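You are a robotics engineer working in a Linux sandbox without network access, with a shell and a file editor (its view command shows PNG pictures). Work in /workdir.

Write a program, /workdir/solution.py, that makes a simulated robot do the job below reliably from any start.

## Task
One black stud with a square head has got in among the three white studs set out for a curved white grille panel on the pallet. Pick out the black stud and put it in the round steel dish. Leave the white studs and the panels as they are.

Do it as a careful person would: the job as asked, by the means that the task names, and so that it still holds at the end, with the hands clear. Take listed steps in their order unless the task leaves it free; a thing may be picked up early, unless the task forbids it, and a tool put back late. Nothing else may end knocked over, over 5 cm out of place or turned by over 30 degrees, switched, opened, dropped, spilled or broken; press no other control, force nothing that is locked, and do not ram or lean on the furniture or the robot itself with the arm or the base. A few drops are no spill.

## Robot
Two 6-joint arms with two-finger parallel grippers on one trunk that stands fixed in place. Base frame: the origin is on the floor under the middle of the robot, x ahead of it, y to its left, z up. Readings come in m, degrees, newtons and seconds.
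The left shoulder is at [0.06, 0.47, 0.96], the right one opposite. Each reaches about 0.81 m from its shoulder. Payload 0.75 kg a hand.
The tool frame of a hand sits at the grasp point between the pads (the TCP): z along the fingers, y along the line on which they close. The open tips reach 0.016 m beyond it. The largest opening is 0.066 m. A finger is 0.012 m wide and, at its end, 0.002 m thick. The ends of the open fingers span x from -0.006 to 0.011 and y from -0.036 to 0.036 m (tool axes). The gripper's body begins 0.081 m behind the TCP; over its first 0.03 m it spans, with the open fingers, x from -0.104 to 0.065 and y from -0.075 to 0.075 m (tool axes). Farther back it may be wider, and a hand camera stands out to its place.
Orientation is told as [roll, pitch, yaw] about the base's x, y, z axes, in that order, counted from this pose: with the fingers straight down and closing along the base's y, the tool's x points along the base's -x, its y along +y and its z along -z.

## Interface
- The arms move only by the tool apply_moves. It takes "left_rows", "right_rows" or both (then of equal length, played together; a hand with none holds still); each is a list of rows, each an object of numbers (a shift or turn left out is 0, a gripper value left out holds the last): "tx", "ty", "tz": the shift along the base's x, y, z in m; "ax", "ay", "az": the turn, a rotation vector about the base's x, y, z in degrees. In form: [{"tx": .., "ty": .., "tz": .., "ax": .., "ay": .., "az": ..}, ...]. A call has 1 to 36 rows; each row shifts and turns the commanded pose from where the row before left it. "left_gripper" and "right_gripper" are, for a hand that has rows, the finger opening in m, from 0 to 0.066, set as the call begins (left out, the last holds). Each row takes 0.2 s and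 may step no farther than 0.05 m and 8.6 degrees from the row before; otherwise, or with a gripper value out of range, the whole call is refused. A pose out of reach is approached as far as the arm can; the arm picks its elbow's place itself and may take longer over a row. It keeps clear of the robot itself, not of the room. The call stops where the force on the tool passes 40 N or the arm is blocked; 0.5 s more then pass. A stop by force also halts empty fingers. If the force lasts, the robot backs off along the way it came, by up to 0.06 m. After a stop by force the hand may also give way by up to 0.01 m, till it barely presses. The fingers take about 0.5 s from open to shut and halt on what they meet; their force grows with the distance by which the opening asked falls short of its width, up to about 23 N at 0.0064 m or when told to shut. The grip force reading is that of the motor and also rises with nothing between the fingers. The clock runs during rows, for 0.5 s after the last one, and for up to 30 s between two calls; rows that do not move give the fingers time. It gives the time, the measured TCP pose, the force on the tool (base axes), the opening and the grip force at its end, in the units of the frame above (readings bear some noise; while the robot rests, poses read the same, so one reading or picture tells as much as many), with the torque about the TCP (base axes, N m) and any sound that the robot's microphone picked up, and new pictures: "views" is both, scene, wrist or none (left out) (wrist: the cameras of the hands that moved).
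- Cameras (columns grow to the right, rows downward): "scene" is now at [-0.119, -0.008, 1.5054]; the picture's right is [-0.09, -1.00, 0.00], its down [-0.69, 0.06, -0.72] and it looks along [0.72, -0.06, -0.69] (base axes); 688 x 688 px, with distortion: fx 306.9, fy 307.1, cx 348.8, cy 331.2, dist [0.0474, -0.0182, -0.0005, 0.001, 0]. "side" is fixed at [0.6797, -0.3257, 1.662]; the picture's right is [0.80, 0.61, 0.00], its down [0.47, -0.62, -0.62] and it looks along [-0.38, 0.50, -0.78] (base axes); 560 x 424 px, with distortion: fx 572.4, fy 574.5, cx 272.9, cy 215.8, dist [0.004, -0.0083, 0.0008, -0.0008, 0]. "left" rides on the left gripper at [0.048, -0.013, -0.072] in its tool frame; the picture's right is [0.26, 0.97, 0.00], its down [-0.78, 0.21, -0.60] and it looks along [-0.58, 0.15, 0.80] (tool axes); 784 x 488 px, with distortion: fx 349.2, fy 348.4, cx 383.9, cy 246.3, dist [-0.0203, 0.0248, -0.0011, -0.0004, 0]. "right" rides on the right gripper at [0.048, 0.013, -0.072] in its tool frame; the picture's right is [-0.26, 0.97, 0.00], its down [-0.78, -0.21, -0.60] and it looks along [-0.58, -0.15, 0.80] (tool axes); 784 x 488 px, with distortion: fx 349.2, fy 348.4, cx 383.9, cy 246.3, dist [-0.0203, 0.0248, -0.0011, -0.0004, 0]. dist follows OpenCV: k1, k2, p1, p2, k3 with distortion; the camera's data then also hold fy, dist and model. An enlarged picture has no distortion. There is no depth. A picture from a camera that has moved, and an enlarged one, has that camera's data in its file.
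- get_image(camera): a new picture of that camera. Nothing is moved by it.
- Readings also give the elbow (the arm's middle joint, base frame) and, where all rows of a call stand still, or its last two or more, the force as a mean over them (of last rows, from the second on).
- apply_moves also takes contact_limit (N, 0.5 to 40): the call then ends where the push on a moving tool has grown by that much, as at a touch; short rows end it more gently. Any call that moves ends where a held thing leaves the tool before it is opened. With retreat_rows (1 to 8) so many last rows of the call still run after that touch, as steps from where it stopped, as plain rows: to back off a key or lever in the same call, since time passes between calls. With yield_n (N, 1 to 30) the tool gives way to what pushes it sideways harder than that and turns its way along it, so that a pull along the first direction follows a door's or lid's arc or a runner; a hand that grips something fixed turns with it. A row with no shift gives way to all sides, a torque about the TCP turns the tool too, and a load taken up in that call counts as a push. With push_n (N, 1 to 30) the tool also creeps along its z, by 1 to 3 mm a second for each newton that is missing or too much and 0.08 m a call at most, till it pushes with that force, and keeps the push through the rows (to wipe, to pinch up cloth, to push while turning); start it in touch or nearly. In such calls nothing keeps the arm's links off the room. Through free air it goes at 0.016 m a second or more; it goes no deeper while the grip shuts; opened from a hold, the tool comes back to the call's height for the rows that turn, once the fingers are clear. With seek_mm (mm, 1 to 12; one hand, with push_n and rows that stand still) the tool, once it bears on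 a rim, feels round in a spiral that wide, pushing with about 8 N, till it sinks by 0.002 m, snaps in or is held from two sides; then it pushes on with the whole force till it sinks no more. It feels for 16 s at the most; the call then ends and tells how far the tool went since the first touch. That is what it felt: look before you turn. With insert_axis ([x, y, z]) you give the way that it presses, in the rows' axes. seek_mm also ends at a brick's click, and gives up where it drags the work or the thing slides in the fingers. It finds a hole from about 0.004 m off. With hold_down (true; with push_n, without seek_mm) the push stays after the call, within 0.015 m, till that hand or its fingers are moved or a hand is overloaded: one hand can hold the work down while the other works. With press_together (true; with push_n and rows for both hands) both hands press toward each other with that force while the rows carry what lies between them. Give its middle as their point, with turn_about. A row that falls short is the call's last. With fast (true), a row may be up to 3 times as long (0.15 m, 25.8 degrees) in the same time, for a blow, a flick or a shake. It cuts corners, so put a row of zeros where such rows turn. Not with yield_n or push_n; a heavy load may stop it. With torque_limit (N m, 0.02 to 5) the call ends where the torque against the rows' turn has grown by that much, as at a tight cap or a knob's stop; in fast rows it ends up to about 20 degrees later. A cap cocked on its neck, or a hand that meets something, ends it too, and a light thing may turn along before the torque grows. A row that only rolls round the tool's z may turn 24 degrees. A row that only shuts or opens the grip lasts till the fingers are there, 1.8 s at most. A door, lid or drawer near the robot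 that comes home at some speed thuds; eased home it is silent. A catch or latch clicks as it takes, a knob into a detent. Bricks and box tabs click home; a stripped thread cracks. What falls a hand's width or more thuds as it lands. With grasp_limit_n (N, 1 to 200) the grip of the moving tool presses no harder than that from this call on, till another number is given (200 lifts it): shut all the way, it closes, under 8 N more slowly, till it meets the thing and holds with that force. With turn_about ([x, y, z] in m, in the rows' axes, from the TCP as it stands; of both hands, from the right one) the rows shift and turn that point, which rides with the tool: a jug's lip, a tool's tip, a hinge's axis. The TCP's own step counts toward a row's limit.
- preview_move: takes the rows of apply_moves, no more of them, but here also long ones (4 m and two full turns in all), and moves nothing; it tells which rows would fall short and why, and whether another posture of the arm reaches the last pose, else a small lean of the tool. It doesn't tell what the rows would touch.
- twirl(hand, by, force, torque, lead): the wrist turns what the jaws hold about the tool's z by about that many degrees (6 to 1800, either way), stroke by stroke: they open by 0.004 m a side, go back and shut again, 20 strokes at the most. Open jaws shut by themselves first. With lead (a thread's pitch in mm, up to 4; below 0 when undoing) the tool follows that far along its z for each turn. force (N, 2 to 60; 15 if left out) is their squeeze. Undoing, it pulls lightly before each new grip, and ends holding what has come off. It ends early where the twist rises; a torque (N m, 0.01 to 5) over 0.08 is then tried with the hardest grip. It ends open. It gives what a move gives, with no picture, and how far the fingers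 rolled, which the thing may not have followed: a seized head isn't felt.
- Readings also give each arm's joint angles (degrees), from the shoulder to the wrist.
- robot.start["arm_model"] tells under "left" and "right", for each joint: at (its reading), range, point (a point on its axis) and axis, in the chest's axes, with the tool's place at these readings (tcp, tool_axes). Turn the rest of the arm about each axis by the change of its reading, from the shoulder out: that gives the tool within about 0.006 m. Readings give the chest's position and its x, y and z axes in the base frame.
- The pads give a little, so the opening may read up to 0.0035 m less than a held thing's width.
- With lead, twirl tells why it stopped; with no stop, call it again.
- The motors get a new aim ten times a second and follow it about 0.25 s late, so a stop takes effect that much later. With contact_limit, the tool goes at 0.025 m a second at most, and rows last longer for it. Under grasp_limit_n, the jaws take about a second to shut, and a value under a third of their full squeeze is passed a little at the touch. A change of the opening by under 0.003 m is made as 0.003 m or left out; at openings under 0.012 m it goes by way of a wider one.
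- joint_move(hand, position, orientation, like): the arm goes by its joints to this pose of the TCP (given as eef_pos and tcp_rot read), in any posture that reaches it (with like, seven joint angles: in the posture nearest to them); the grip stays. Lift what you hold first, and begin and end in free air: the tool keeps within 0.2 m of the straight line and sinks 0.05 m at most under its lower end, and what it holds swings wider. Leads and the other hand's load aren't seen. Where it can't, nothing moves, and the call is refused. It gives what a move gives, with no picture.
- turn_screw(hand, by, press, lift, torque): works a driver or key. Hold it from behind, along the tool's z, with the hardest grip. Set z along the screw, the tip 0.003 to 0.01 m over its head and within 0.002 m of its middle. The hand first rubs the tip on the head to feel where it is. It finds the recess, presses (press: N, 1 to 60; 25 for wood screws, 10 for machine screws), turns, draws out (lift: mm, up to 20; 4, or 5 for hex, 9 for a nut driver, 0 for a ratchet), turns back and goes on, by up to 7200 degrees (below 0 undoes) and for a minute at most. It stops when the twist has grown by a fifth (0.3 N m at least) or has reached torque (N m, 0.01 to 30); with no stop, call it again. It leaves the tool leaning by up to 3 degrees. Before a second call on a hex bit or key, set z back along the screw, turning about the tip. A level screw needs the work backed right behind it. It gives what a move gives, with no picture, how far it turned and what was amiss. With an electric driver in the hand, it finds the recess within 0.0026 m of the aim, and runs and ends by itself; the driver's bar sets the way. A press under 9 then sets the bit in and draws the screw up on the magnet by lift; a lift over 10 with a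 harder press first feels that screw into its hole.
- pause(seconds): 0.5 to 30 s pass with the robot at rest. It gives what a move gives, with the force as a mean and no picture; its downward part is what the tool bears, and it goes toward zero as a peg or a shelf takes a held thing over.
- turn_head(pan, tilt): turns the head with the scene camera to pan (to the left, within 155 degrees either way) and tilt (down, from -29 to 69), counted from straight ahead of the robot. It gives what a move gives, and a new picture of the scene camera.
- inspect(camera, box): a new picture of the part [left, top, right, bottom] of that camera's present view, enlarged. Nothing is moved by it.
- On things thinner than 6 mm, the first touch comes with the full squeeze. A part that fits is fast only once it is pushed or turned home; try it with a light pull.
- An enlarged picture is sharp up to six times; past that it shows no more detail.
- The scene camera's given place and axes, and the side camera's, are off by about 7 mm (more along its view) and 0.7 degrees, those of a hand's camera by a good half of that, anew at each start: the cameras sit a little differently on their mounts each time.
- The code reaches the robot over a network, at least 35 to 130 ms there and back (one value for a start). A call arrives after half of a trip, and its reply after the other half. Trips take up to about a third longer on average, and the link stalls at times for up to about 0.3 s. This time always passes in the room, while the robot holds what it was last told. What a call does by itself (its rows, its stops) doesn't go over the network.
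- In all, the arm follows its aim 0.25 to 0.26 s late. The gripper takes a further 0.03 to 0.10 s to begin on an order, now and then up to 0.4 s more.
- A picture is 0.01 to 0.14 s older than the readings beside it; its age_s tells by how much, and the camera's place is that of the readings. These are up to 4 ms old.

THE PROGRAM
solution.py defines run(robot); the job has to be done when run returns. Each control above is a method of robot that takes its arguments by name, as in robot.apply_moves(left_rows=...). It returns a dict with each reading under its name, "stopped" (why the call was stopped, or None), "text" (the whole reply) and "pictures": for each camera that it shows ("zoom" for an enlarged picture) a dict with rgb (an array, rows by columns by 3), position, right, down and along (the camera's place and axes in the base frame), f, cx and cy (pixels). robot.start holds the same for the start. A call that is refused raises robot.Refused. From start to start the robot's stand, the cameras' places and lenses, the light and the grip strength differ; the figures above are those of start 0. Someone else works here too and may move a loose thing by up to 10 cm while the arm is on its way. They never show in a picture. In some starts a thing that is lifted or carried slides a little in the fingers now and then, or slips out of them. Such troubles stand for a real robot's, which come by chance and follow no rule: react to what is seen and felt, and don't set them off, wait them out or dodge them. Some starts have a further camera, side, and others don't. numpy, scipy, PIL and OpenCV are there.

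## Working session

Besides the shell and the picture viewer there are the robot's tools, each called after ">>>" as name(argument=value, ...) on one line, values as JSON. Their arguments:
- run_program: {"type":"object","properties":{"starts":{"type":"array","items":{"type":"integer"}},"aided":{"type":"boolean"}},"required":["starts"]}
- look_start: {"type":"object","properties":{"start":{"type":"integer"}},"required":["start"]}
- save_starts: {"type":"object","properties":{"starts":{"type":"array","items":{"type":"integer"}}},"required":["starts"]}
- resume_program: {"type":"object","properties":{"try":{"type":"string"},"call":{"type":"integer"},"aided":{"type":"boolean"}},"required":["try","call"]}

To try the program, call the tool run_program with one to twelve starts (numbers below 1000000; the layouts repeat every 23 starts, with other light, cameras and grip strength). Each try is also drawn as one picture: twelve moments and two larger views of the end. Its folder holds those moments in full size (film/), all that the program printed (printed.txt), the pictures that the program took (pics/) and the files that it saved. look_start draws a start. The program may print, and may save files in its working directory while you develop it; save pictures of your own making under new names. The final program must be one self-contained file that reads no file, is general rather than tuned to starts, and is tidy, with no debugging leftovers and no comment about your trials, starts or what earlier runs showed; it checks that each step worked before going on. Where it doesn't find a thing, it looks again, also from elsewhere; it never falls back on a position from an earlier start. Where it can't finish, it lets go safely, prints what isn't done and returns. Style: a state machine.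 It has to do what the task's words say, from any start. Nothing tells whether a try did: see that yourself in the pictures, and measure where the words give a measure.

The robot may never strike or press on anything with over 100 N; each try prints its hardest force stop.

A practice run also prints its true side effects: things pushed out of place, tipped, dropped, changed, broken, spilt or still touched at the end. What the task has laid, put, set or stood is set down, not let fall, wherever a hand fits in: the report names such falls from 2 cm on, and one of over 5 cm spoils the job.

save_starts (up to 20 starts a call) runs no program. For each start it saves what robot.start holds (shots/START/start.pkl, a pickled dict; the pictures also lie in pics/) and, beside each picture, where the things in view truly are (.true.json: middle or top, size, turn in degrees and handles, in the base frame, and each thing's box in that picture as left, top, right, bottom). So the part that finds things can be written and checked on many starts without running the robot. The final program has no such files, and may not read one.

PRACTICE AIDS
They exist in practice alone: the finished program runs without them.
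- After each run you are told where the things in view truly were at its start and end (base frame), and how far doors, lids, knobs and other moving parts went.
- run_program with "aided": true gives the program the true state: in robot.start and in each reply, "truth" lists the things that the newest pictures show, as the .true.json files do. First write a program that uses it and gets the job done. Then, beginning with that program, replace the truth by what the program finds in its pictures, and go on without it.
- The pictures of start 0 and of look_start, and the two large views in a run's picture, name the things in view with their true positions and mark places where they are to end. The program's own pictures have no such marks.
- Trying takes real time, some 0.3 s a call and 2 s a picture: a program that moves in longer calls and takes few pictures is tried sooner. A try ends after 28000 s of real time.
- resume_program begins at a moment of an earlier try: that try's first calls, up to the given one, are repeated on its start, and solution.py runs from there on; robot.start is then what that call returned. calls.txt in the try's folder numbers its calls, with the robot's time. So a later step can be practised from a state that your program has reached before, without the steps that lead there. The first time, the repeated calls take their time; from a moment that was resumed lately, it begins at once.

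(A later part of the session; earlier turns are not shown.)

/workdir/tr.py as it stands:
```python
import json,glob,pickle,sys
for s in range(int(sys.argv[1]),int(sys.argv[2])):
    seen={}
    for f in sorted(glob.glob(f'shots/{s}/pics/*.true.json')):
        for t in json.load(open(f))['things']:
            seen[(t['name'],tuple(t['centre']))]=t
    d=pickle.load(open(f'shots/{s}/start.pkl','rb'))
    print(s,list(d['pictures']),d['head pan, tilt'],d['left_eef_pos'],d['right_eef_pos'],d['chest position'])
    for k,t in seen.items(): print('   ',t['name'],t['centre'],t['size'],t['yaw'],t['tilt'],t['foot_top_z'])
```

```bash
cd /workdir; python3 tr.py 20 40 | cut -c1-170; cat > mont.py <<'E'
import cv2,numpy as np,sys
def mont(ims,cols,size=None):
    if size: ims=[cv2.resize(i,size,interpolation=cv2.INTER_AREA) for i in ims]
    h=max(i.shape[0] for i in ims);w=max(i.shape[1] for i in ims)
    rows=(len(ims)+cols-1)//cols
    o=np.zeros((rows*h,cols*w,3),np.uint8)
    for k,i in enumerate(ims): o[k//cols*h:k//cols*h+i.shape[0],k%cols*w:k%cols*w+i.shape[1]]=i
    return o
E
python3 -c "
from mont import *
cv2.imwrite('m1.png',mont([cv2.imread(f'shots/{s}/pics/000_scene.png') for s in range(1,7)],3))
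cv2.imwrite('m2.png',mont([cv2.imread(f'shots/{s}/pics/000_left.png') for s in range(0,6)],2))
cv2.imwrite('m3.png',mont([cv2.imread(f'shots/{s}/pics/000_side.png') for s in range(0,9)],3))
"
```

```text
20 ['scene', 'right', 'left', 'side'] [16.5, 36.3] [0.2674, 0.1129, 1.1479] [0.2774, -0.0853, 1.1475] [-0.0001, -0.0, 0.9601]
    grille stud [0.663, -0.003, 0.974] [0.019, 0.019, 0.029] -90.0 0 [0.96, 0.989]
    steel parts dish [0.48, 0.03, 0.941] [0.15, 0.146, 0.042] -90.0 0 [0.92, 0.962]
    left-hand grille panel [0.608, 0.029, 0.953] [0.815, 0.216, 0.014] -90.0 0 [0.946, 0.96]
21 ['scene', 'right', 'left', 'side'] [15.5, 39.2] [0.2719, 0.1026, 1.1477] [0.2769, -0.0872, 1.1483] [0.0001, 0.0001, 0.9599]
    grille stud [0.663, -0.003, 0.974] [0.019, 0.019, 0.029] -90.0 0 [0.96, 0.989]
    steel parts dish [0.48, 0.03, 0.941] [0.15, 0.146, 0.042] -90.0 0 [0.92, 0.962]
    left-hand grille panel [0.608, 0.029, 0.953] [0.815, 0.216, 0.014] -90.0 0 [0.946, 0.96]
22 ['scene', 'right', 'left', 'side'] [19.0, 30.7] [0.2555, 0.1381, 1.1488] [0.2769, -0.0885, 1.1479] [-0.0001, -0.0001, 0.96]
    grille stud [0.663, -0.003, 0.974] [0.019, 0.019, 0.029] -90.0 0 [0.96, 0.989]
    steel parts dish [0.48, 0.03, 0.941] [0.15, 0.146, 0.042] -90.0 0 [0.92, 0.962]
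    left-hand grille panel [0.608, 0.029, 0.953] [0.815, 0.216, 0.014] -90.0 0 [0.946, 0.96]
23 ['scene', 'right', 'left', 'side'] [-0.4, 40.0] [0.2583, 0.1332, 1.1488] [0.2662, -0.1147, 1.1477] [-0.0, -0.0001, 0.9602]
    grille stud [0.613, -0.003, 0.974] [0.019, 0.019, 0.029] -90.0 0 [0.96, 0.989]
    steel parts dish [0.43, 0.03, 0.941] [0.15, 0.146, 0.042] -90.0 0 [0.92, 0.962]
    left-hand grille panel [0.558, 0.029, 0.953] [0.815, 0.216, 0.014] -90.0 0 [0.946, 0.96]
    grille stud [0.651, -0.027, 0.974] [0.019, 0.019, 0.029] -90.0 2 [0.96, 0.989]
    grille stud [0.653, 0.001, 0.974] [0.019, 0.019, 0.029] -90.0 2 [0.96, 0.989]
    grille stud [0.654, 0.029, 0.974] [0.019, 0.019, 0.029] -90.0 2 [0.96, 0.989]
24 ['scene', 'right', 'left', 'side'] [-5.2, 44.1] [0.2927, 0.2008, 1.1497] [0.3006, -0.4705, 1.1579] [0.0002, 0.0002, 0.9601]
    grille stud [0.663, 0.047, 0.974] [0.019, 0.019, 0.029] -90.0 0 [0.96, 0.989]
    steel parts dish [0.48, 0.08, 0.941] [0.15, 0.146, 0.042] -90.0 0 [0.92, 0.962]
    left-hand grille panel [0.608, 0.079, 0.953] [0.815, 0.216, 0.014] -90.0 0 [0.946, 0.96]
25 ['scene', 'right', 'left', 'side'] [-3.9, 33.5] [0.2733, 0.0989, 1.1475] [0.2585, -0.1312, 1.1488] [-0.0, 0.0, 0.96]
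    grille stud [0.663, -0.003, 0.974] [0.019, 0.019, 0.029] -90.0 0 [0.96, 0.989]
    steel parts dish [0.48, 0.03, 0.941] [0.15, 0.146, 0.042] -90.0 0 [0.92, 0.962]
    left-hand grille panel [0.608, 0.029, 0.953] [0.815, 0.216, 0.014] -90.0 0 [0.946, 0.96]
26 ['scene', 'right', 'left', 'side'] [17.0, 33.7] [0.2604, 0.1287, 1.1483] [0.2642, -0.1194, 1.148] [0.0001, 0.0001, 0.9599]
    grille stud [0.613, -0.003, 0.974] [0.019, 0.019, 0.029] -90.0 0 [0.96, 0.989]
    steel parts dish [0.43, 0.03, 0.941] [0.15, 0.146, 0.042] -90.0 0 [0.92, 0.962]
    left-hand grille panel [0.558, 0.029, 0.953] [0.815, 0.216, 0.014] -90.0 0 [0.946, 0.96]
    grille stud [0.651, -0.027, 0.974] [0.019, 0.019, 0.029] -90.0 2 [0.96, 0.989]
    grille stud [0.653, 0.001, 0.974] [0.019, 0.019, 0.029] -90.0 2 [0.96, 0.989]
    grille stud [0.654, 0.029, 0.974] [0.019, 0.019, 0.029] -90.0 2 [0.96, 0.989]
27 ['scene', 'right', 'left', 'side'] [-5.5, 30.5] [0.2566, 0.1353, 1.1483] [0.3007, -0.4708, 1.1582] [0.0, -0.0, 0.96]
    grille stud [0.663, 0.047, 0.974] [0.019, 0.019, 0.029] -90.0 0 [0.96, 0.989]
    steel parts dish [0.48, 0.08, 0.941] [0.15, 0.146, 0.042] -90.0 0 [0.92, 0.962]
    left-hand grille panel [0.608, 0.079, 0.953] [0.815, 0.216, 0.014] -90.0 0 [0.946, 0.96]
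28 ['scene', 'right', 'left', 'side'] [-10.5, 41.3] [0.271, 0.1047, 1.1486] [0.2719, -0.1023, 1.1478] [0.0, -0.0, 0.96]
    grille stud [0.663, -0.003, 0.974] [0.019, 0.019, 0.029] -90.0 0 [0.96, 0.989]
    steel parts dish [0.48, 0.03, 0.941] [0.15, 0.146, 0.042] -90.0 0 [0.92, 0.962]
    left-hand grille panel [0.608, 0.029, 0.953] [0.815, 0.216, 0.014] -90.0 0 [0.946, 0.96]
29 ['scene', 'right', 'left', 'side'] [11.4, 49.1] [0.2658, 0.118, 1.1472] [0.2655, -0.1166, 1.1489] [0.0001, -0.0, 0.9599]
    grille stud [0.613, -0.003, 0.974] [0.019, 0.019, 0.029] -90.0 0 [0.96, 0.989]
    steel parts dish [0.43, 0.03, 0.941] [0.15, 0.146, 0.042] -90.0 0 [0.92, 0.962]
    left-hand grille panel [0.558, 0.029, 0.953] [0.815, 0.216, 0.014] -90.0 0 [0.946, 0.96]
    grille stud [0.654, 0.029, 0.974] [0.019, 0.019, 0.029] -90.0 2 [0.96, 0.989]
    grille stud [0.651, -0.027, 0.974] [0.019, 0.019, 0.029] -90.0 2 [0.96, 0.989]
    grille stud [0.653, 0.001, 0.974] [0.019, 0.019, 0.029] -90.0 2 [0.96, 0.989]
30 ['scene', 'right', 'left', 'side'] [10.0, 48.1] [0.2626, 0.1244, 1.1485] [0.3002, -0.4698, 1.1581] [-0.0001, 0.0002, 0.9597]
    grille stud [0.663, 0.047, 0.974] [0.019, 0.019, 0.029] -90.0 0 [0.96, 0.989]
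    steel parts dish [0.48, 0.08, 0.941] [0.15, 0.146, 0.042] -90.0 0 [0.92, 0.962]
    left-hand grille panel [0.608, 0.079, 0.953] [0.815, 0.216, 0.014] -90.0 0 [0.946, 0.96]
31 ['scene', 'right', 'left', 'side'] [-2.2, 48.9] [0.2678, 0.1133, 1.148] [0.2592, -0.1302, 1.1484] [-0.0, 0.0, 0.9599]
    grille stud [0.663, -0.003, 0.974] [0.019, 0.019, 0.029] -90.0 0 [0.96, 0.989]
    steel parts dish [0.48, 0.03, 0.941] [0.15, 0.146, 0.042] -90.0 0 [0.92, 0.962]
    left-hand grille panel [0.608, 0.029, 0.953] [0.815, 0.216, 0.014] -90.0 0 [0.946, 0.96]
32 ['scene', 'right', 'left', 'side'] [-5.0, 53.0] [0.2575, 0.1347, 1.1484] [0.2678, -0.1119, 1.1487] [-0.0001, 0.0, 0.96]
    grille stud [0.613, -0.003, 0.974] [0.019, 0.019, 0.029] -90.0 0 [0.96, 0.989]
    steel parts dish [0.43, 0.03, 0.941] [0.15, 0.146, 0.042] -90.0 0 [0.92, 0.962]
    left-hand grille panel [0.558, 0.029, 0.953] [0.815, 0.216, 0.014] -90.0 0 [0.946, 0.96]
    grille stud [0.651, -0.027, 0.974] [0.019, 0.019, 0.029] -90.0 2 [0.96, 0.989]
    grille stud [0.654, 0.029, 0.974] [0.019, 0.019, 0.029] -90.0 2 [0.96, 0.989]
    grille stud [0.653, 0.001, 0.974] [0.019, 0.019, 0.029] -90.0 2 [0.96, 0.989]
33 ['scene', 'right', 'left', 'side'] [14.8, 50.4] [0.3031, 0.1849, 1.1491] [0.3003, -0.4698, 1.1585] [0.0001, 0.0, 0.9599]
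    grille stud [0.663, 0.047, 0.974] [0.019, 0.019, 0.029] -90.0 0 [0.96, 0.989]
    steel parts dish [0.48, 0.08, 0.941] [0.15, 0.146, 0.042] -90.0 0 [0.92, 0.962]
    left-hand grille panel [0.608, 0.079, 0.953] [0.815, 0.216, 0.014] -90.0 0 [0.946, 0.96]
    grille stud [0.704, 0.079, 0.974] [0.019, 0.019, 0.029] -90.0 2 [0.96, 0.989]
34 ['scene', 'right', 'left', 'side'] [6.2, 36.7] [0.2754, 0.0936, 1.1478] [0.2623, -0.1238, 1.1482] [0.0001, 0.0002, 0.96]
    grille stud [0.663, -0.003, 0.974] [0.019, 0.019, 0.029] -90.0 0 [0.96, 0.989]
    steel parts dish [0.48, 0.03, 0.941] [0.15, 0.146, 0.042] -90.0 0 [0.92, 0.962]
    left-hand grille panel [0.608, 0.029, 0.953] [0.815, 0.216, 0.014] -90.0 0 [0.946, 0.96]
35 ['scene', 'right', 'left', 'side'] [6.1, 51.1] [0.2582, 0.1335, 1.1484] [0.2705, -0.105, 1.148] [-0.0, -0.0001, 0.9599]
    grille stud [0.613, -0.003, 0.974] [0.019, 0.019, 0.029] -90.0 0 [0.96, 0.989]
    steel parts dish [0.43, 0.03, 0.941] [0.15, 0.146, 0.042] -90.0 0 [0.92, 0.962]
    left-hand grille panel [0.558, 0.029, 0.953] [0.815, 0.216, 0.014] -90.0 0 [0.946, 0.96]
    grille stud [0.651, -0.027, 0.974] [0.019, 0.019, 0.029] -90.0 2 [0.96, 0.989]
    grille stud [0.653, 0.001, 0.974] [0.019, 0.019, 0.029] -90.0 2 [0.96, 0.989]
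    grille stud [0.654, 0.029, 0.974] [0.019, 0.019, 0.029] -90.0 2 [0.96, 0.989]
36 ['scene', 'right', 'left', 'side'] [-4.1, 46.9] [0.3094, 0.1726, 1.1491] [0.3007, -0.4703, 1.1581] [0.0, -0.0001, 0.9599]
    grille stud [0.663, 0.047, 0.974] [0.019, 0.019, 0.029] -90.0 0 [0.96, 0.989]
    steel parts dish [0.48, 0.08, 0.941] [0.15, 0.146, 0.042] -90.0 0 [0.92, 0.962]
    left-hand grille panel [0.608, 0.079, 0.953] [0.815, 0.216, 0.014] -90.0 0 [0.946, 0.96]
    grille stud [0.704, 0.079, 0.974] [0.019, 0.019, 0.029] -90.0 2 [0.96, 0.989]
    grille stud [0.703, 0.051, 0.974] [0.019, 0.019, 0.029] -90.0 2 [0.96, 0.989]
37 ['scene', 'right', 'left', 'side'] [12.7, 45.2] [0.2644, 0.1201, 1.1482] [0.2749, -0.0943, 1.1481] [0.0002, 0.0001, 0.96]
    grille stud [0.663, -0.003, 0.974] [0.019, 0.019, 0.029] -90.0 0 [0.96, 0.989]
    steel parts dish [0.48, 0.03, 0.941] [0.15, 0.146, 0.042] -90.0 0 [0.92, 0.962]
    left-hand grille panel [0.608, 0.029, 0.953] [0.815, 0.216, 0.014] -90.0 0 [0.946, 0.96]
38 ['scene', 'right', 'left', 'side'] [-0.1, 50.7] [0.2694, 0.1086, 1.1488] [0.2764, -0.0882, 1.1481] [-0.0001, 0.0001, 0.9599]
    grille stud [0.613, -0.003, 0.974] [0.019, 0.019, 0.029] -90.0 0 [0.96, 0.989]
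    steel parts dish [0.43, 0.03, 0.941] [0.15, 0.146, 0.042] -90.0 0 [0.92, 0.962]
    left-hand grille panel [0.558, 0.029, 0.953] [0.815, 0.216, 0.014] -90.0 0 [0.946, 0.96]
    grille stud [0.651, -0.027, 0.974] [0.019, 0.019, 0.029] -90.0 2 [0.96, 0.989]
    grille stud [0.653, 0.001, 0.974] [0.019, 0.019, 0.029] -90.0 2 [0.96, 0.989]
    grille stud [0.654, 0.029, 0.974] [0.019, 0.019, 0.029] -90.0 2 [0.96, 0.989]
39 ['scene', 'right', 'left', 'side'] [3.7, 34.7] [0.2627, 0.1239, 1.1489] [0.2732, -0.0984, 1.1477] [-0.0, 0.0001, 0.9599]
    grille stud [0.663, 0.047, 0.974] [0.019, 0.019, 0.029] -90.0 0 [0.96, 0.989]
    steel parts dish [0.48, 0.08, 0.941] [0.15, 0.146, 0.042] -90.0 0 [0.92, 0.962]
    left-hand grille panel [0.608, 0.079, 0.953] [0.815, 0.216, 0.014] -90.0 0 [0.946, 0.96]
```

View /workdir/m1.png

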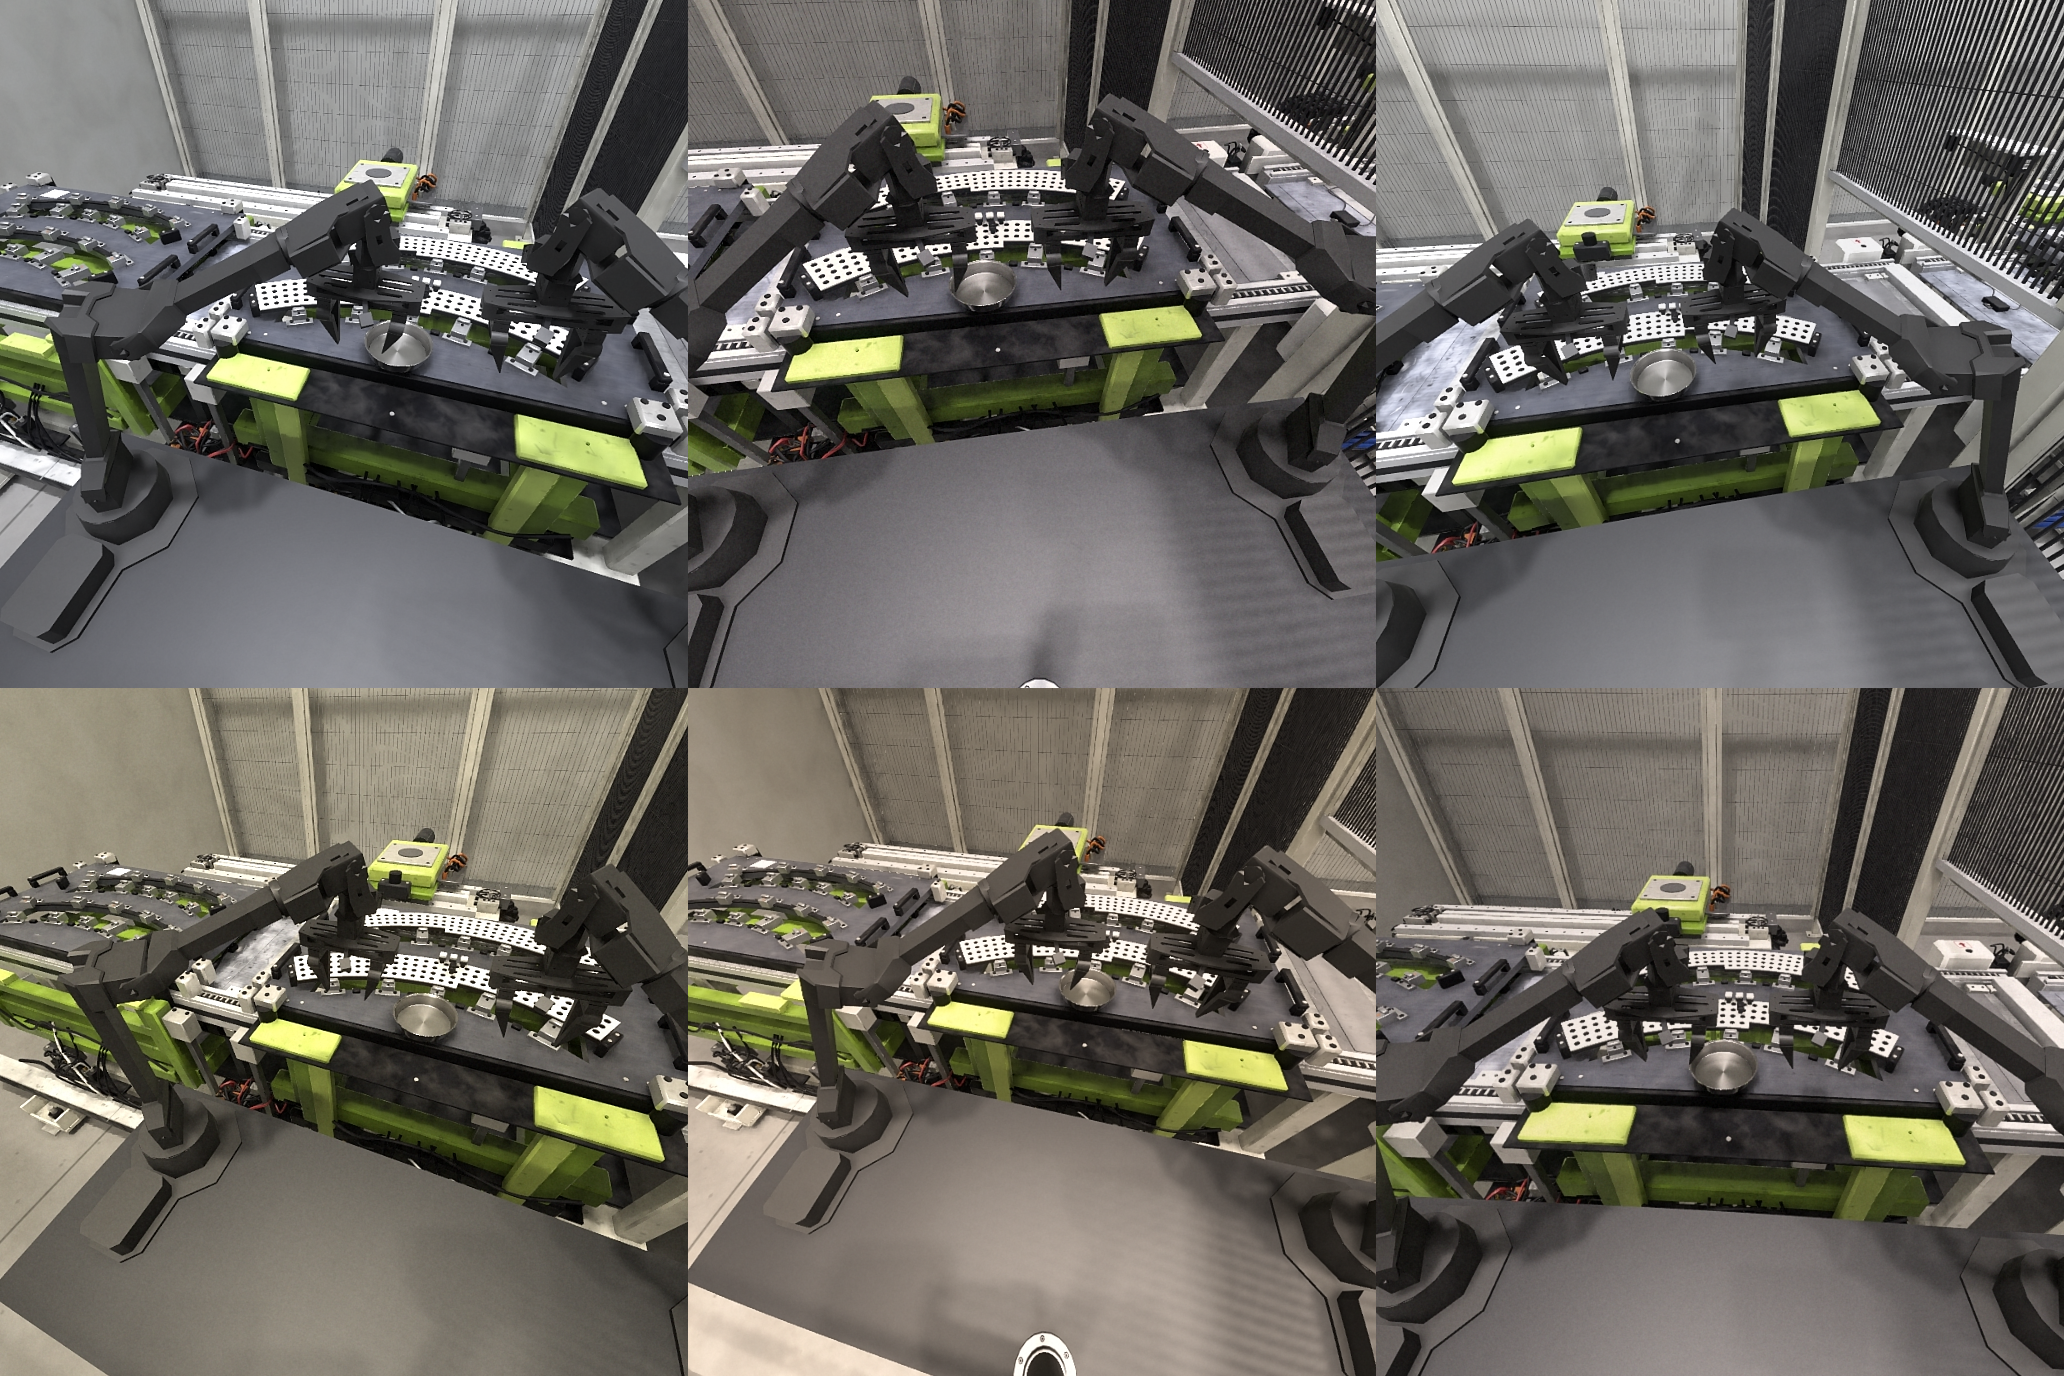

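View /workdir/m2.png

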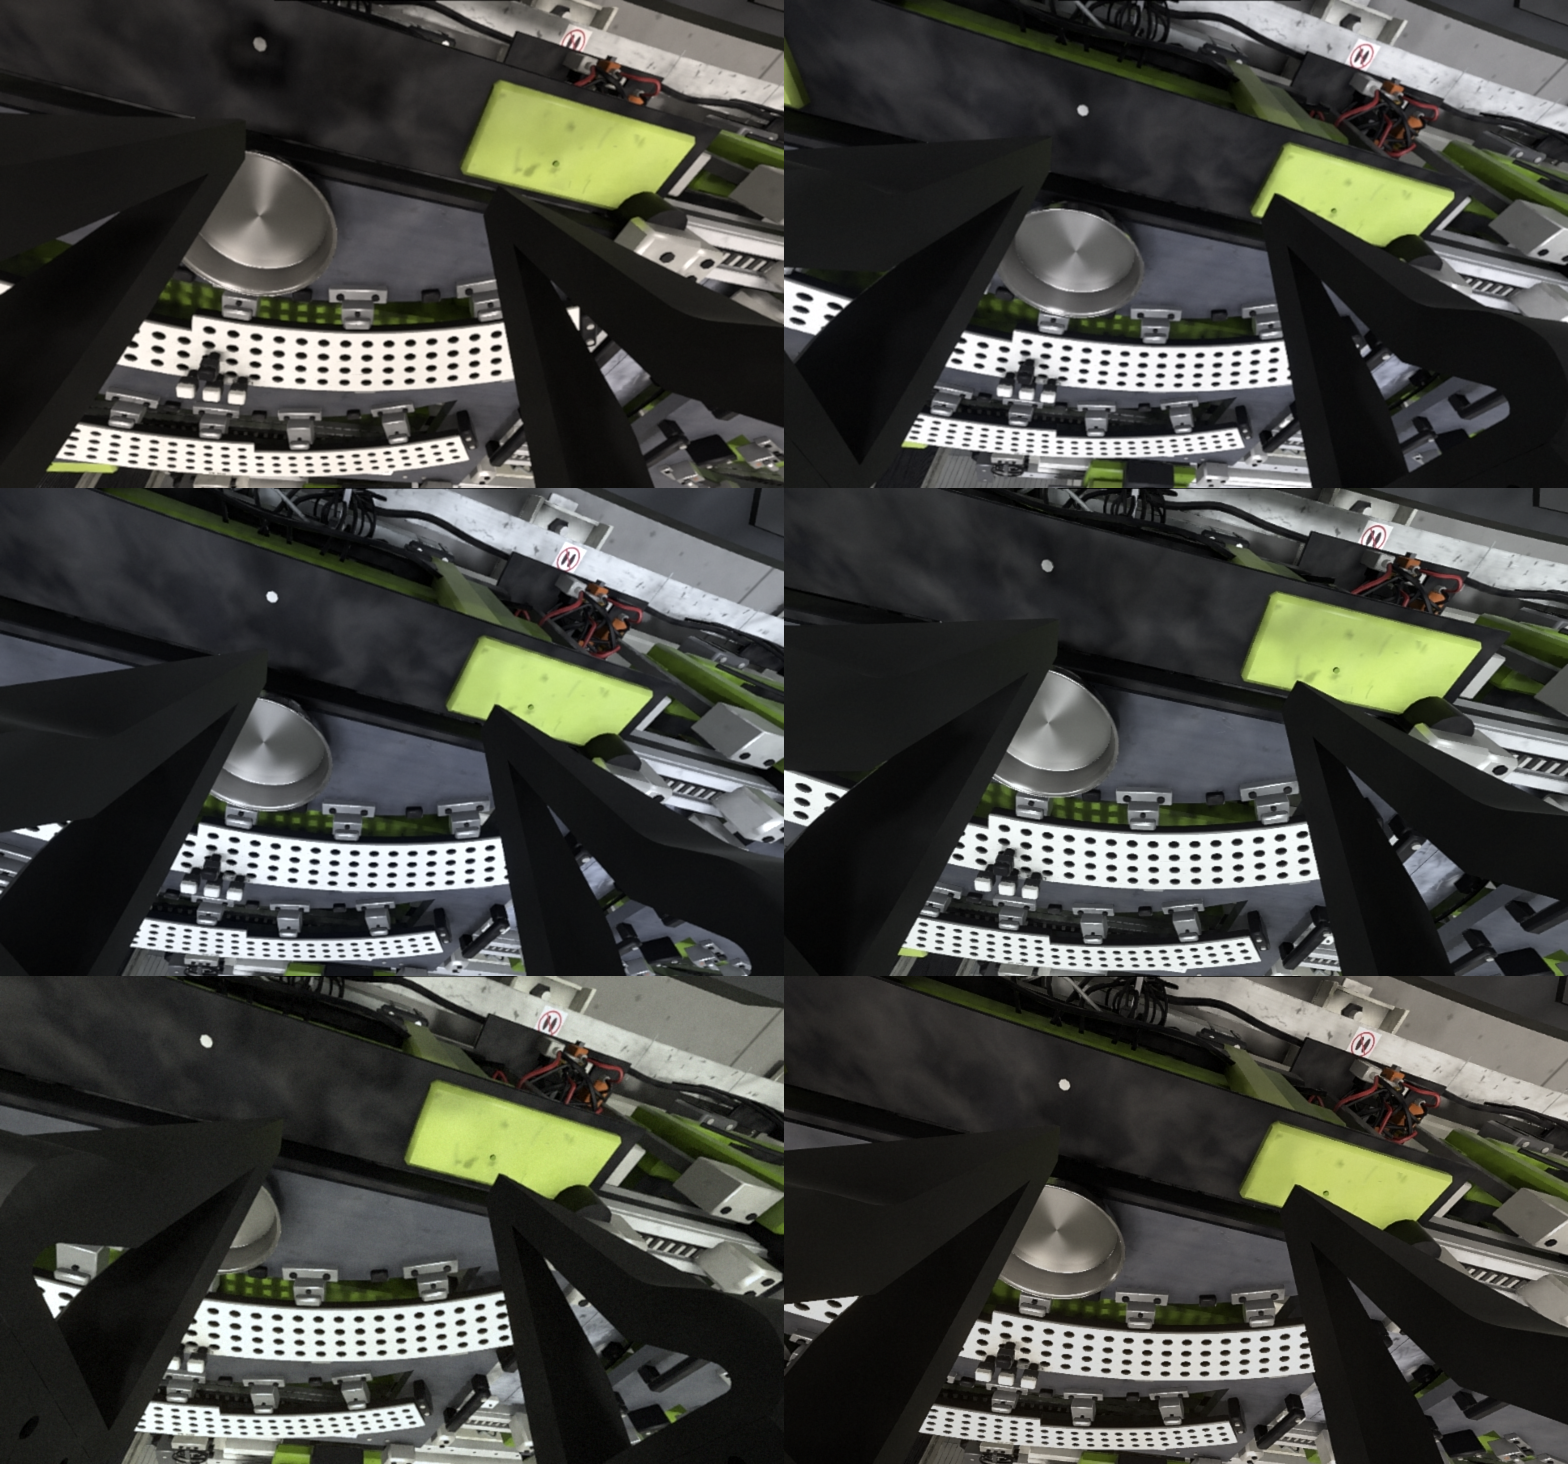

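View /workdir/m3.png

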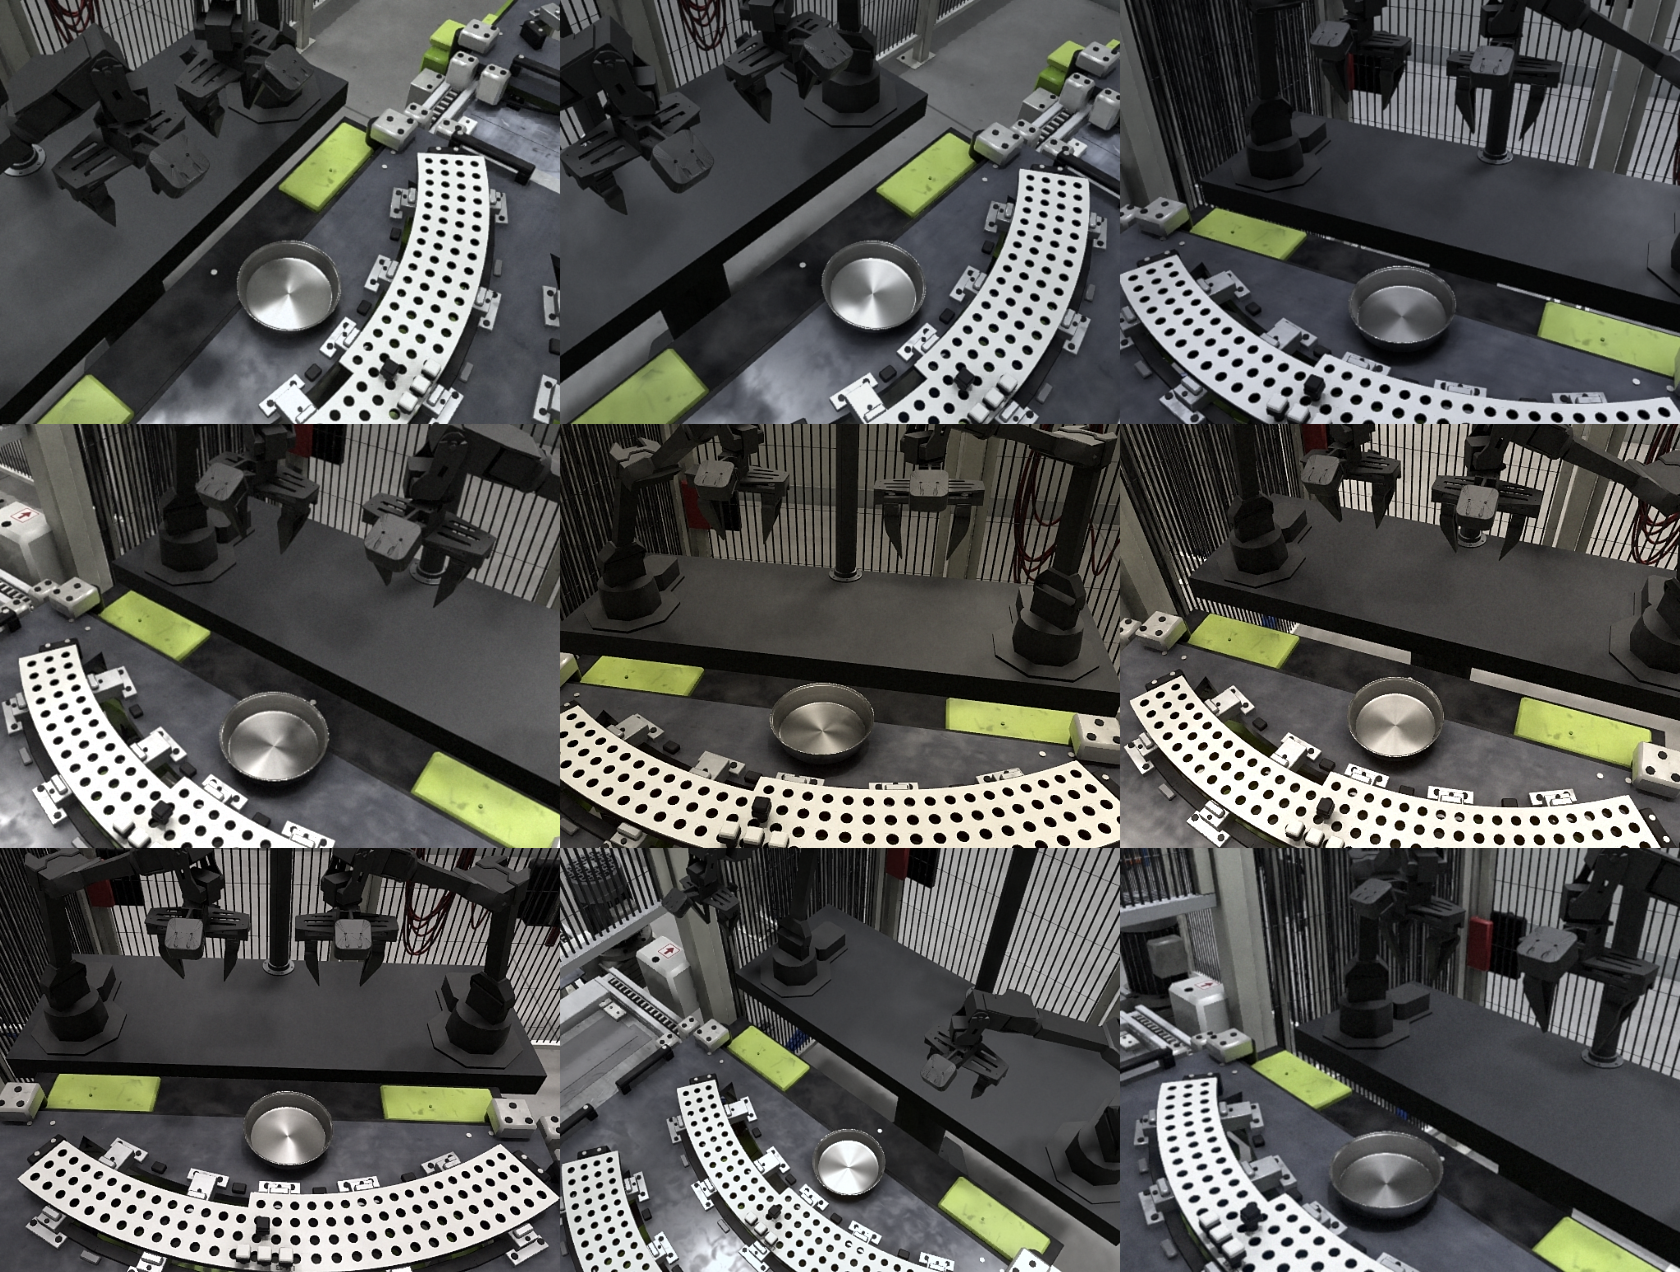

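```bash
cd /workdir; cat > solution.py <<'E'
import numpy as np, pickle
from scipy.spatial.transform import Rotation as Rot
R0=np.diag([-1.,1,-1])
def rot_of(r,h): return Rot.from_euler('xyz',r[h+'_tcp_rot'],degrees=True).as_matrix()@R0
def aim(az,el):
    az,el=np.radians([az,el])
    z=np.array([np.cos(az)*np.cos(el),np.sin(az)*np.cos(el),-np.sin(el)])
    y=np.array([-np.sin(az),np.cos(az),0]);return np.c_[np.cross(y,z),y,z]
def proj(p,X):
    d=np.array(X)-p['position'];z=d@p['along']
    return p['cx']+p['f']*(d@p['right'])/z,p['cy']+p['f']*(d@p['down'])/z
def rows(p0,Ra,p1,Rb,n=None):
    rv=np.degrees(Rot.from_matrix(Rb@Ra.T).as_rotvec());d=np.array(p1)-p0
    n=n or int(max(np.linalg.norm(d)/0.03,np.linalg.norm(rv)/6))+1
    return [dict(zip(['tx','ty','tz','ax','ay','az'],map(float,np.r_[d,rv]/n)))]*n
def run(robot):
    s=robot.start
    S=[t for t in s['truth'] if 'stud' in t['name']][0]['centre']
    print(s['truth'])
    for cam in ('side','scene','left'):
        u,v=proj(s['pictures'][cam],S);w=45
        r=robot.inspect(camera=cam,box=[int(u-w),int(v-w),int(u+w),int(v+w)])
        z=r['pictures']['zoom'];print(cam,{k:(x.shape if k=='rgb' else x) for k,x in z.items()})
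    h='right';p0=np.array(s[h+'_eef_pos']);Ra=rot_of(s,h)
    az=np.degrees(np.arctan2(S[1]+.47,S[0]-.06))
    for el in (20,25,30,35,40,50):
        r=robot.preview_move(right_rows=rows(p0,Ra,np.array(S)+[0,0,.01],aim(az,el),1))
        print(el,r['text'])
    r=robot.apply_moves(left_rows=rows(np.array(s['left_eef_pos']),rot_of(s,'left'),[.3,.35,1.2],R0))
    print(r['text'])
    R=aim(az,30);p=np.array(S)-R[:,2]*.1+[0,0,.03]
    r=robot.apply_moves(right_rows=rows(p0,Ra,p,R),views='both')
    print(p,Rot.from_matrix(R@R0.T).as_euler('xyz',degrees=True));print(r['text']);print(r.keys())
    r=robot.pause(seconds=1);print(r['text'])
    r=robot.apply_moves(right_rows=[{}],views='both');print(r['text'])
    for cam in ('right','scene','side'):
        p=robot.get_image(camera=cam)['pictures'][cam]
        u,v=proj(p,S);w=45 if cam!='right' else 80
        r=robot.inspect(camera=cam,box=[int(u-w),int(v-w),int(u+w),int(v+w)])
E
```

```text
(no output)
```

>>> run_program(starts=[2], aided=true)

```text
start 2: the program crashed; ended at 0 s after 1 calls; force stops 0; side effects: none; picture: runs/003_start2/film.png
truly, at the start (base frame, m): grille stud middle [0.663, -0.003, 0.974], turned -90.0 degrees; steel parts dish middle [0.48, 0.03, 0.941], turned -90.0 degrees; left-hand grille panel middle [0.608, 0.029, 0.953], turned -90.0 degrees
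truly, at the end (base frame, m): grille stud middle [0.663, -0.003, 0.974], turned -90.0 degrees; steel parts dish middle [0.48, 0.03, 0.941], turned -90.0 degrees; left-hand grille panel middle [0.608, 0.029, 0.953], turned -90.0 degrees
[{'name': 'grille stud', 'centre': [0.663, -0.003, 0.974], 'size': [0.019, 0.019, 0.029], 'yaw': -90.0, 'tilt': 0, 'foot_top_z': [0.96, 0.989]}, {'name': 'steel parts dish', 'centre': [0.48, 0.03, 0.941], 'size': [0.15, 0.146, 0.042], 'yaw': -90.0, 'tilt': 0, 'foot_top_z': [0.92, 0.962]}, {'name': 'left-hand grille panel', 'centre': [0.608, 0.029, 0.953], 'size': [0.815, 0.216, 0.014], 'yaw': -90.0, 'tilt': 0, 'foot_top_z': [0.946, 0.96]}]
Traceback (most recent call last):
  File "solution.py", line 22, in run
    r=robot.inspect(camera=cam,box=[int(u-w),int(v-w),int(u+w),int(v+w)])
Refused: 434 is not a number from 0 to 424
```

```bash
cd /workdir; python3 - <<'E'
s=open('solution.py').read()
s=s.replace("def run(robot):","""def box(p,u,v,w):
    H,W=p['rgb'].shape[:2];u=np.clip(u,w,W-w);v=np.clip(v,w,H-w)
    return [int(u-w),int(v-w),int(u+w),int(v+w)]
def run(robot):""")
s=s.replace("box=[int(u-w),int(v-w),int(u+w),int(v+w)])\n        z=","box=box(s['pictures'][cam],u,v,w))\n        z=")
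s=s.replace("box=[int(u-w),int(v-w),int(u+w),int(v+w)])","box=box(p,u,v,w))")
open('solution.py','w').write(s)
E
```

```text
(no output)
```

>>> run_program(starts=[2], aided=true)

```text
start 2: the program ran to its end; ended at 9 s after 19 calls; force stops 0; side effects: none; picture: runs/004_start2/film.png
truly, at the start (base frame, m): grille stud middle [0.663, -0.003, 0.974], turned -90.0 degrees; steel parts dish middle [0.48, 0.03, 0.941], turned -90.0 degrees; left-hand grille panel middle [0.608, 0.029, 0.953], turned -90.0 degrees
truly, at the end (base frame, m): grille stud middle [0.663, -0.003, 0.974], turned -90.0 degrees; steel parts dish middle [0.48, 0.03, 0.941], turned -90.0 degrees; grille stud middle [0.701, -0.027, 0.974], turned -90.0 degrees; grille stud middle [0.703, 0.001, 0.974], turned -90.0 degrees; left-hand grille panel middle [0.608, 0.029, 0.953], turned -90.0 degrees; grille stud middle [0.704, 0.029, 0.974], turned -90.0 degrees; right-hand grille panel middle [0.884, -0.005, 0.953], turned -90.0 degrees
]
right_finger_gap: 0.066
right_finger_force: 0.1
right_joint angles: [37.1, 30.1, 0.0, 67.4, 4.1, 23.8, -4.4]
right_elbow: [0.221, -0.348, 1.1901]
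right joints allow a turn about the tool's z of: [180.0, -170.0]
chest position: [0.0002, -0.0001, 0.96]
chest axes: [[1.0, 0.0, 0.0], [0.0, 1.0, 0.0], [0.0, 0.0, 1.0]]
head pan, tilt: [-7.3, 50.1]
dict_keys(['stopped', 'text', 't', 'left_eef_pos', 'left_tcp_rot', 'left_contact_force', 'left_wrist_torque', 'left_finger_gap', 'left_finger_force', 'left_joint angles', 'left_elbow', 'right_eef_pos', 'right_tcp_rot', 'right_contact_force', 'right_wrist_torque', 'right_finger_gap', 'right_finger_force', 'right_joint angles', 'right_elbow', "right joints allow a turn about the tool's z of", 'chest position', 'chest axes', 'head pan, tilt', 'truth', 'pictures'])
t: 7.9
left_eef_pos: [0.3049, 0.3497, 1.2018]
left_tcp_rot: [-0.2, 0.6, 0.3]
left_contact_force: [9.4, -5.4, 7.8]
left_mean force: [9.63, -5.8, 8.39]
left_wrist_torque: [-0.03, -0.28, 0.07]
left_finger_gap: 0.066
left_finger_force: 0.1
left_joint angles: [25.8, -9.9, 0.0, 73.0, 0.6, 117.4, 26.3]
left_elbow: [0.066, 0.467, 1.2659]
right_eef_pos: [0.5919, -0.0603, 1.0472]
right_tcp_rot: [1.4, -59.1, 37.7]
right_contact_force: [-17.1, -12.2, -1.3]
right_mean force: [-17.98, -11.65, -2.77]
right_wrist_torque: [-0.29, 0.25, -0.02]
right_finger_gap: 0.066
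right_finger_force: 0.1
right_joint angles: [37.0, 30.3, 0.0, 67.2, 4.9, 23.6, -4.8]
right_elbow: [0.2219, -0.3481, 1.1889]
chest position: [0.0002, -0.0001, 0.96]
chest axes: [[1.0, 0.0, 0.0], [0.0, 1.0, 0.0], [0.0, 0.0, 1.0]]
head pan, tilt: [-7.3, 50.1]
t: 8.7
left_eef_pos: [0.3048, 0.3498, 1.2018]
left_tcp_rot: [-0.2, 0.6, 0.3]
left_contact_force: [8.6, -5.2, 7.2]
left_mean force: [9.04, -5.04, 7.9]
left_wrist_torque: [0.02, -0.25, 0.07]
left_finger_gap: 0.066
left_finger_force: 0.0
left_joint angles: [25.8, -9.9, 0.0, 73.0, 0.6, 117.4, 26.3]
left_elbow: [0.066, 0.467, 1.2659]
right_eef_pos: [0.5921, -0.0603, 1.0474]
right_tcp_rot: [1.4, -59.1, 37.6]
right_contact_force: [-16.0, -11.0, -1.4]
right_mean force: [-16.08, -10.35, -2.2]
right_wrist_torque: [-0.27, 0.28, 0.07]
right_finger_gap: 0.066
right_finger_force: 0.1
right_joint angles: [37.0, 30.3, 0.0, 67.2, 4.9, 23.5, -4.8]
right_elbow: [0.2219, -0.3481, 1.1889]
right joints allow a turn about the tool's z of: [180.0, -170.0]
chest position: [0.0002, -0.0001, 0.96]
chest axes: [[1.0, 0.0, 0.0], [0.0, 1.0, 0.0], [0.0, 0.0, 1.0]]
head pan, tilt: [-7.3, 50.1]
```

```bash
cd /workdir/runs/004_start2; ls . pics film; cat calls.txt | cut -c1-150; head -60 printed.txt | cut -c1-600 | grep -v '^left\|^chest'; cd /workdir; python3 -c "
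from mont import *
import glob
fs=sorted(glob.glob('runs/004_start2/pics/*zoom*.png'));print(fs)
cv2.imwrite('m1.png',mont([cv2.imread(f) for f in fs],3,(500,500)))
"
```

```text
.:
calls.txt
film
film.png
pics
printed.txt
solution.py

film:
00_0s.png
01_0s.png
02_6s.png
03_6s.png
04_6s.png
05_9s.png
06_9s.png
07_9s.png
08_9s.png
09_9s.png
10_9s.png
11_9s.png

pics:
000_left.json
000_left.png
000_right.json
000_right.png
000_scene.json
000_scene.png
000_side.json
000_side.png
001_zoom.json
001_zoom.png
002_zoom.json
002_zoom.png
003_zoom.json
003_zoom.png
011_right.json
011_right.png
011_scene.json
011_scene.png
013_right.json
013_right.png
013_scene.json
013_scene.png
014_right.json
014_right.png
015_zoom.json
015_zoom.png
016_scene.json
016_scene.png
017_zoom.json
017_zoom.png
018_side.json
018_side.png
019_zoom.json
019_zoom.png
1 0.1 s inspect
2 0.2 s inspect
3 0.3 s inspect
4 0.4 s preview_move
5 0.5 s preview_move
6 0.6 s preview_move
7 0.7 s preview_move
8 0.8 s preview_move
9 0.8 s preview_move
10 3.2 s apply_moves
11 6.2 s apply_moves
12 7.9 s pause
13 8.7 s apply_moves
14 8.8 s get_image
15 8.9 s inspect
16 9.0 s get_image
17 9.1 s inspect
18 9.2 s get_image
19 9.3 s inspect
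[{'name': 'grille stud', 'centre': [0.663, -0.003, 0.974], 'size': [0.019, 0.019, 0.029], 'yaw': -90.0, 'tilt': 0, 'foot_top_z': [0.96, 0.989]}, {'name': 'steel parts dish', 'centre': [0.48, 0.03, 0.941], 'size': [0.15, 0.146, 0.042], 'yaw': -90.0, 'tilt': 0, 'foot_top_z': [0.92, 0.962]}, {'name': 'left-hand grille panel', 'centre': [0.608, 0.029, 0.953], 'size': [0.815, 0.216, 0.014], 'yaw': -90.0, 'tilt': 0, 'foot_top_z': [0.946, 0.96]}]
side {'position': array([0.9872, 0.2312, 1.4934]), 'right': array([-0.3878,  0.9217,  0.    ]), 'down': array([ 0.5315,  0.2236, -0.817 ]), 'along': array([-0.7531, -0.3169, -0.5766]), 'f': 2524.6, 'cx': 649.3, 'cy': -551.8, 'age_s': 0.039, 'rgb': (420, 560, 3)}
scene {'position': array([-0.1255, -0.0104,  1.4957]), 'right': array([-0.127 , -0.9919,  0.    ]), 'down': array([-0.7611,  0.0975, -0.6412]), 'along': array([ 0.636 , -0.0815, -0.7673]), 'f': 2720.2, 'cx': 671.1, 'cy': 1143.9, 'age_s': 0.047, 'rgb': (688, 688, 3)}
20 every row is in reach
25 every row is in reach
30 every row is in reach
35 right hand would fall short: row 1 (row 1: the arm is stretched; short by 0.013 m and 2.0 degrees; no clear posture reaches the last pose from here; it does with the tool turned by [19.0, -23.0, 0.0] degrees about the base axes)
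40 right hand would fall short: row 1 (row 1: the arm is stretched; short by 0.045 m and 6.0 degrees; no clear posture reaches the last pose from here)
50 right hand would fall short: row 1 (row 1: the arm is stretched; short by 0.13 m and 16.0 degrees; no clear posture reaches the last pose from here)
t: 3.2
right_eef_pos: [0.2591, -0.1296, 1.1484]
right_tcp_rot: [-0.5, 0.2, 0.0]
right_contact_force: [1.4, 1.7, 3.3]
right_wrist_torque: [-0.03, 0.06, 0.03]
right_finger_gap: 0.066
right_finger_force: 0.1
right_joint angles: [59.7, 10.9, 0.0, 58.6, -0.1, 111.0, 59.6]
right_elbow: [0.1179, -0.3708, 1.2432]
head pan, tilt: [-7.3, 50.1]
[ 0.59453018 -0.0560272   1.054     ] [ 6.36110936e-15 -6.00000000e+01  3.77563863e+01]
t: 6.2
right_eef_pos: [0.5908, -0.061, 1.0467]
right_tcp_rot: [0.7, -58.8, 38.2]
right_contact_force: [-17.6, -12.3, -3.5]
right_wrist_torque: [-0.25, 0.23, 0.04]
right_finger_gap: 0.066
right_finger_force: 0.1
right_joint angles: [37.1, 30.1, 0.0, 67.4, 4.1, 23.8, -4.4]
right_elbow: [0.221, -0.348, 1.1901]
right joints allow a turn about the tool's z of: [180.0, -170.0]
head pan, tilt: [-7.3, 50.1]
dict_keys(['stopped', 'text', 't', 'left_eef_pos', 'left_tcp_rot', 'left_contact_force', 'left_wrist_torque', 'left_finger_gap', 'left_finger_force', 'left_joint angles', 'left_elbow', 'right_eef_pos', 'right_tcp_rot', 'right_contact_force', 'right_wrist_torque', 'right_finger_gap', 'right_finger_force', 'right_joint angles', 'right_elbow', "right joints allow a turn about the tool's z of", 'chest position', 'chest axes', 'head pan, tilt', 'truth', 'pictures'])
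t: 7.9
['runs/004_start2/pics/001_zoom.png', 'runs/004_start2/pics/002_zoom.png', 'runs/004_start2/pics/003_zoom.png', 'runs/004_start2/pics/015_zoom.png', 'runs/004_start2/pics/017_zoom.png', 'runs/004_start2/pics/019_zoom.png']
```

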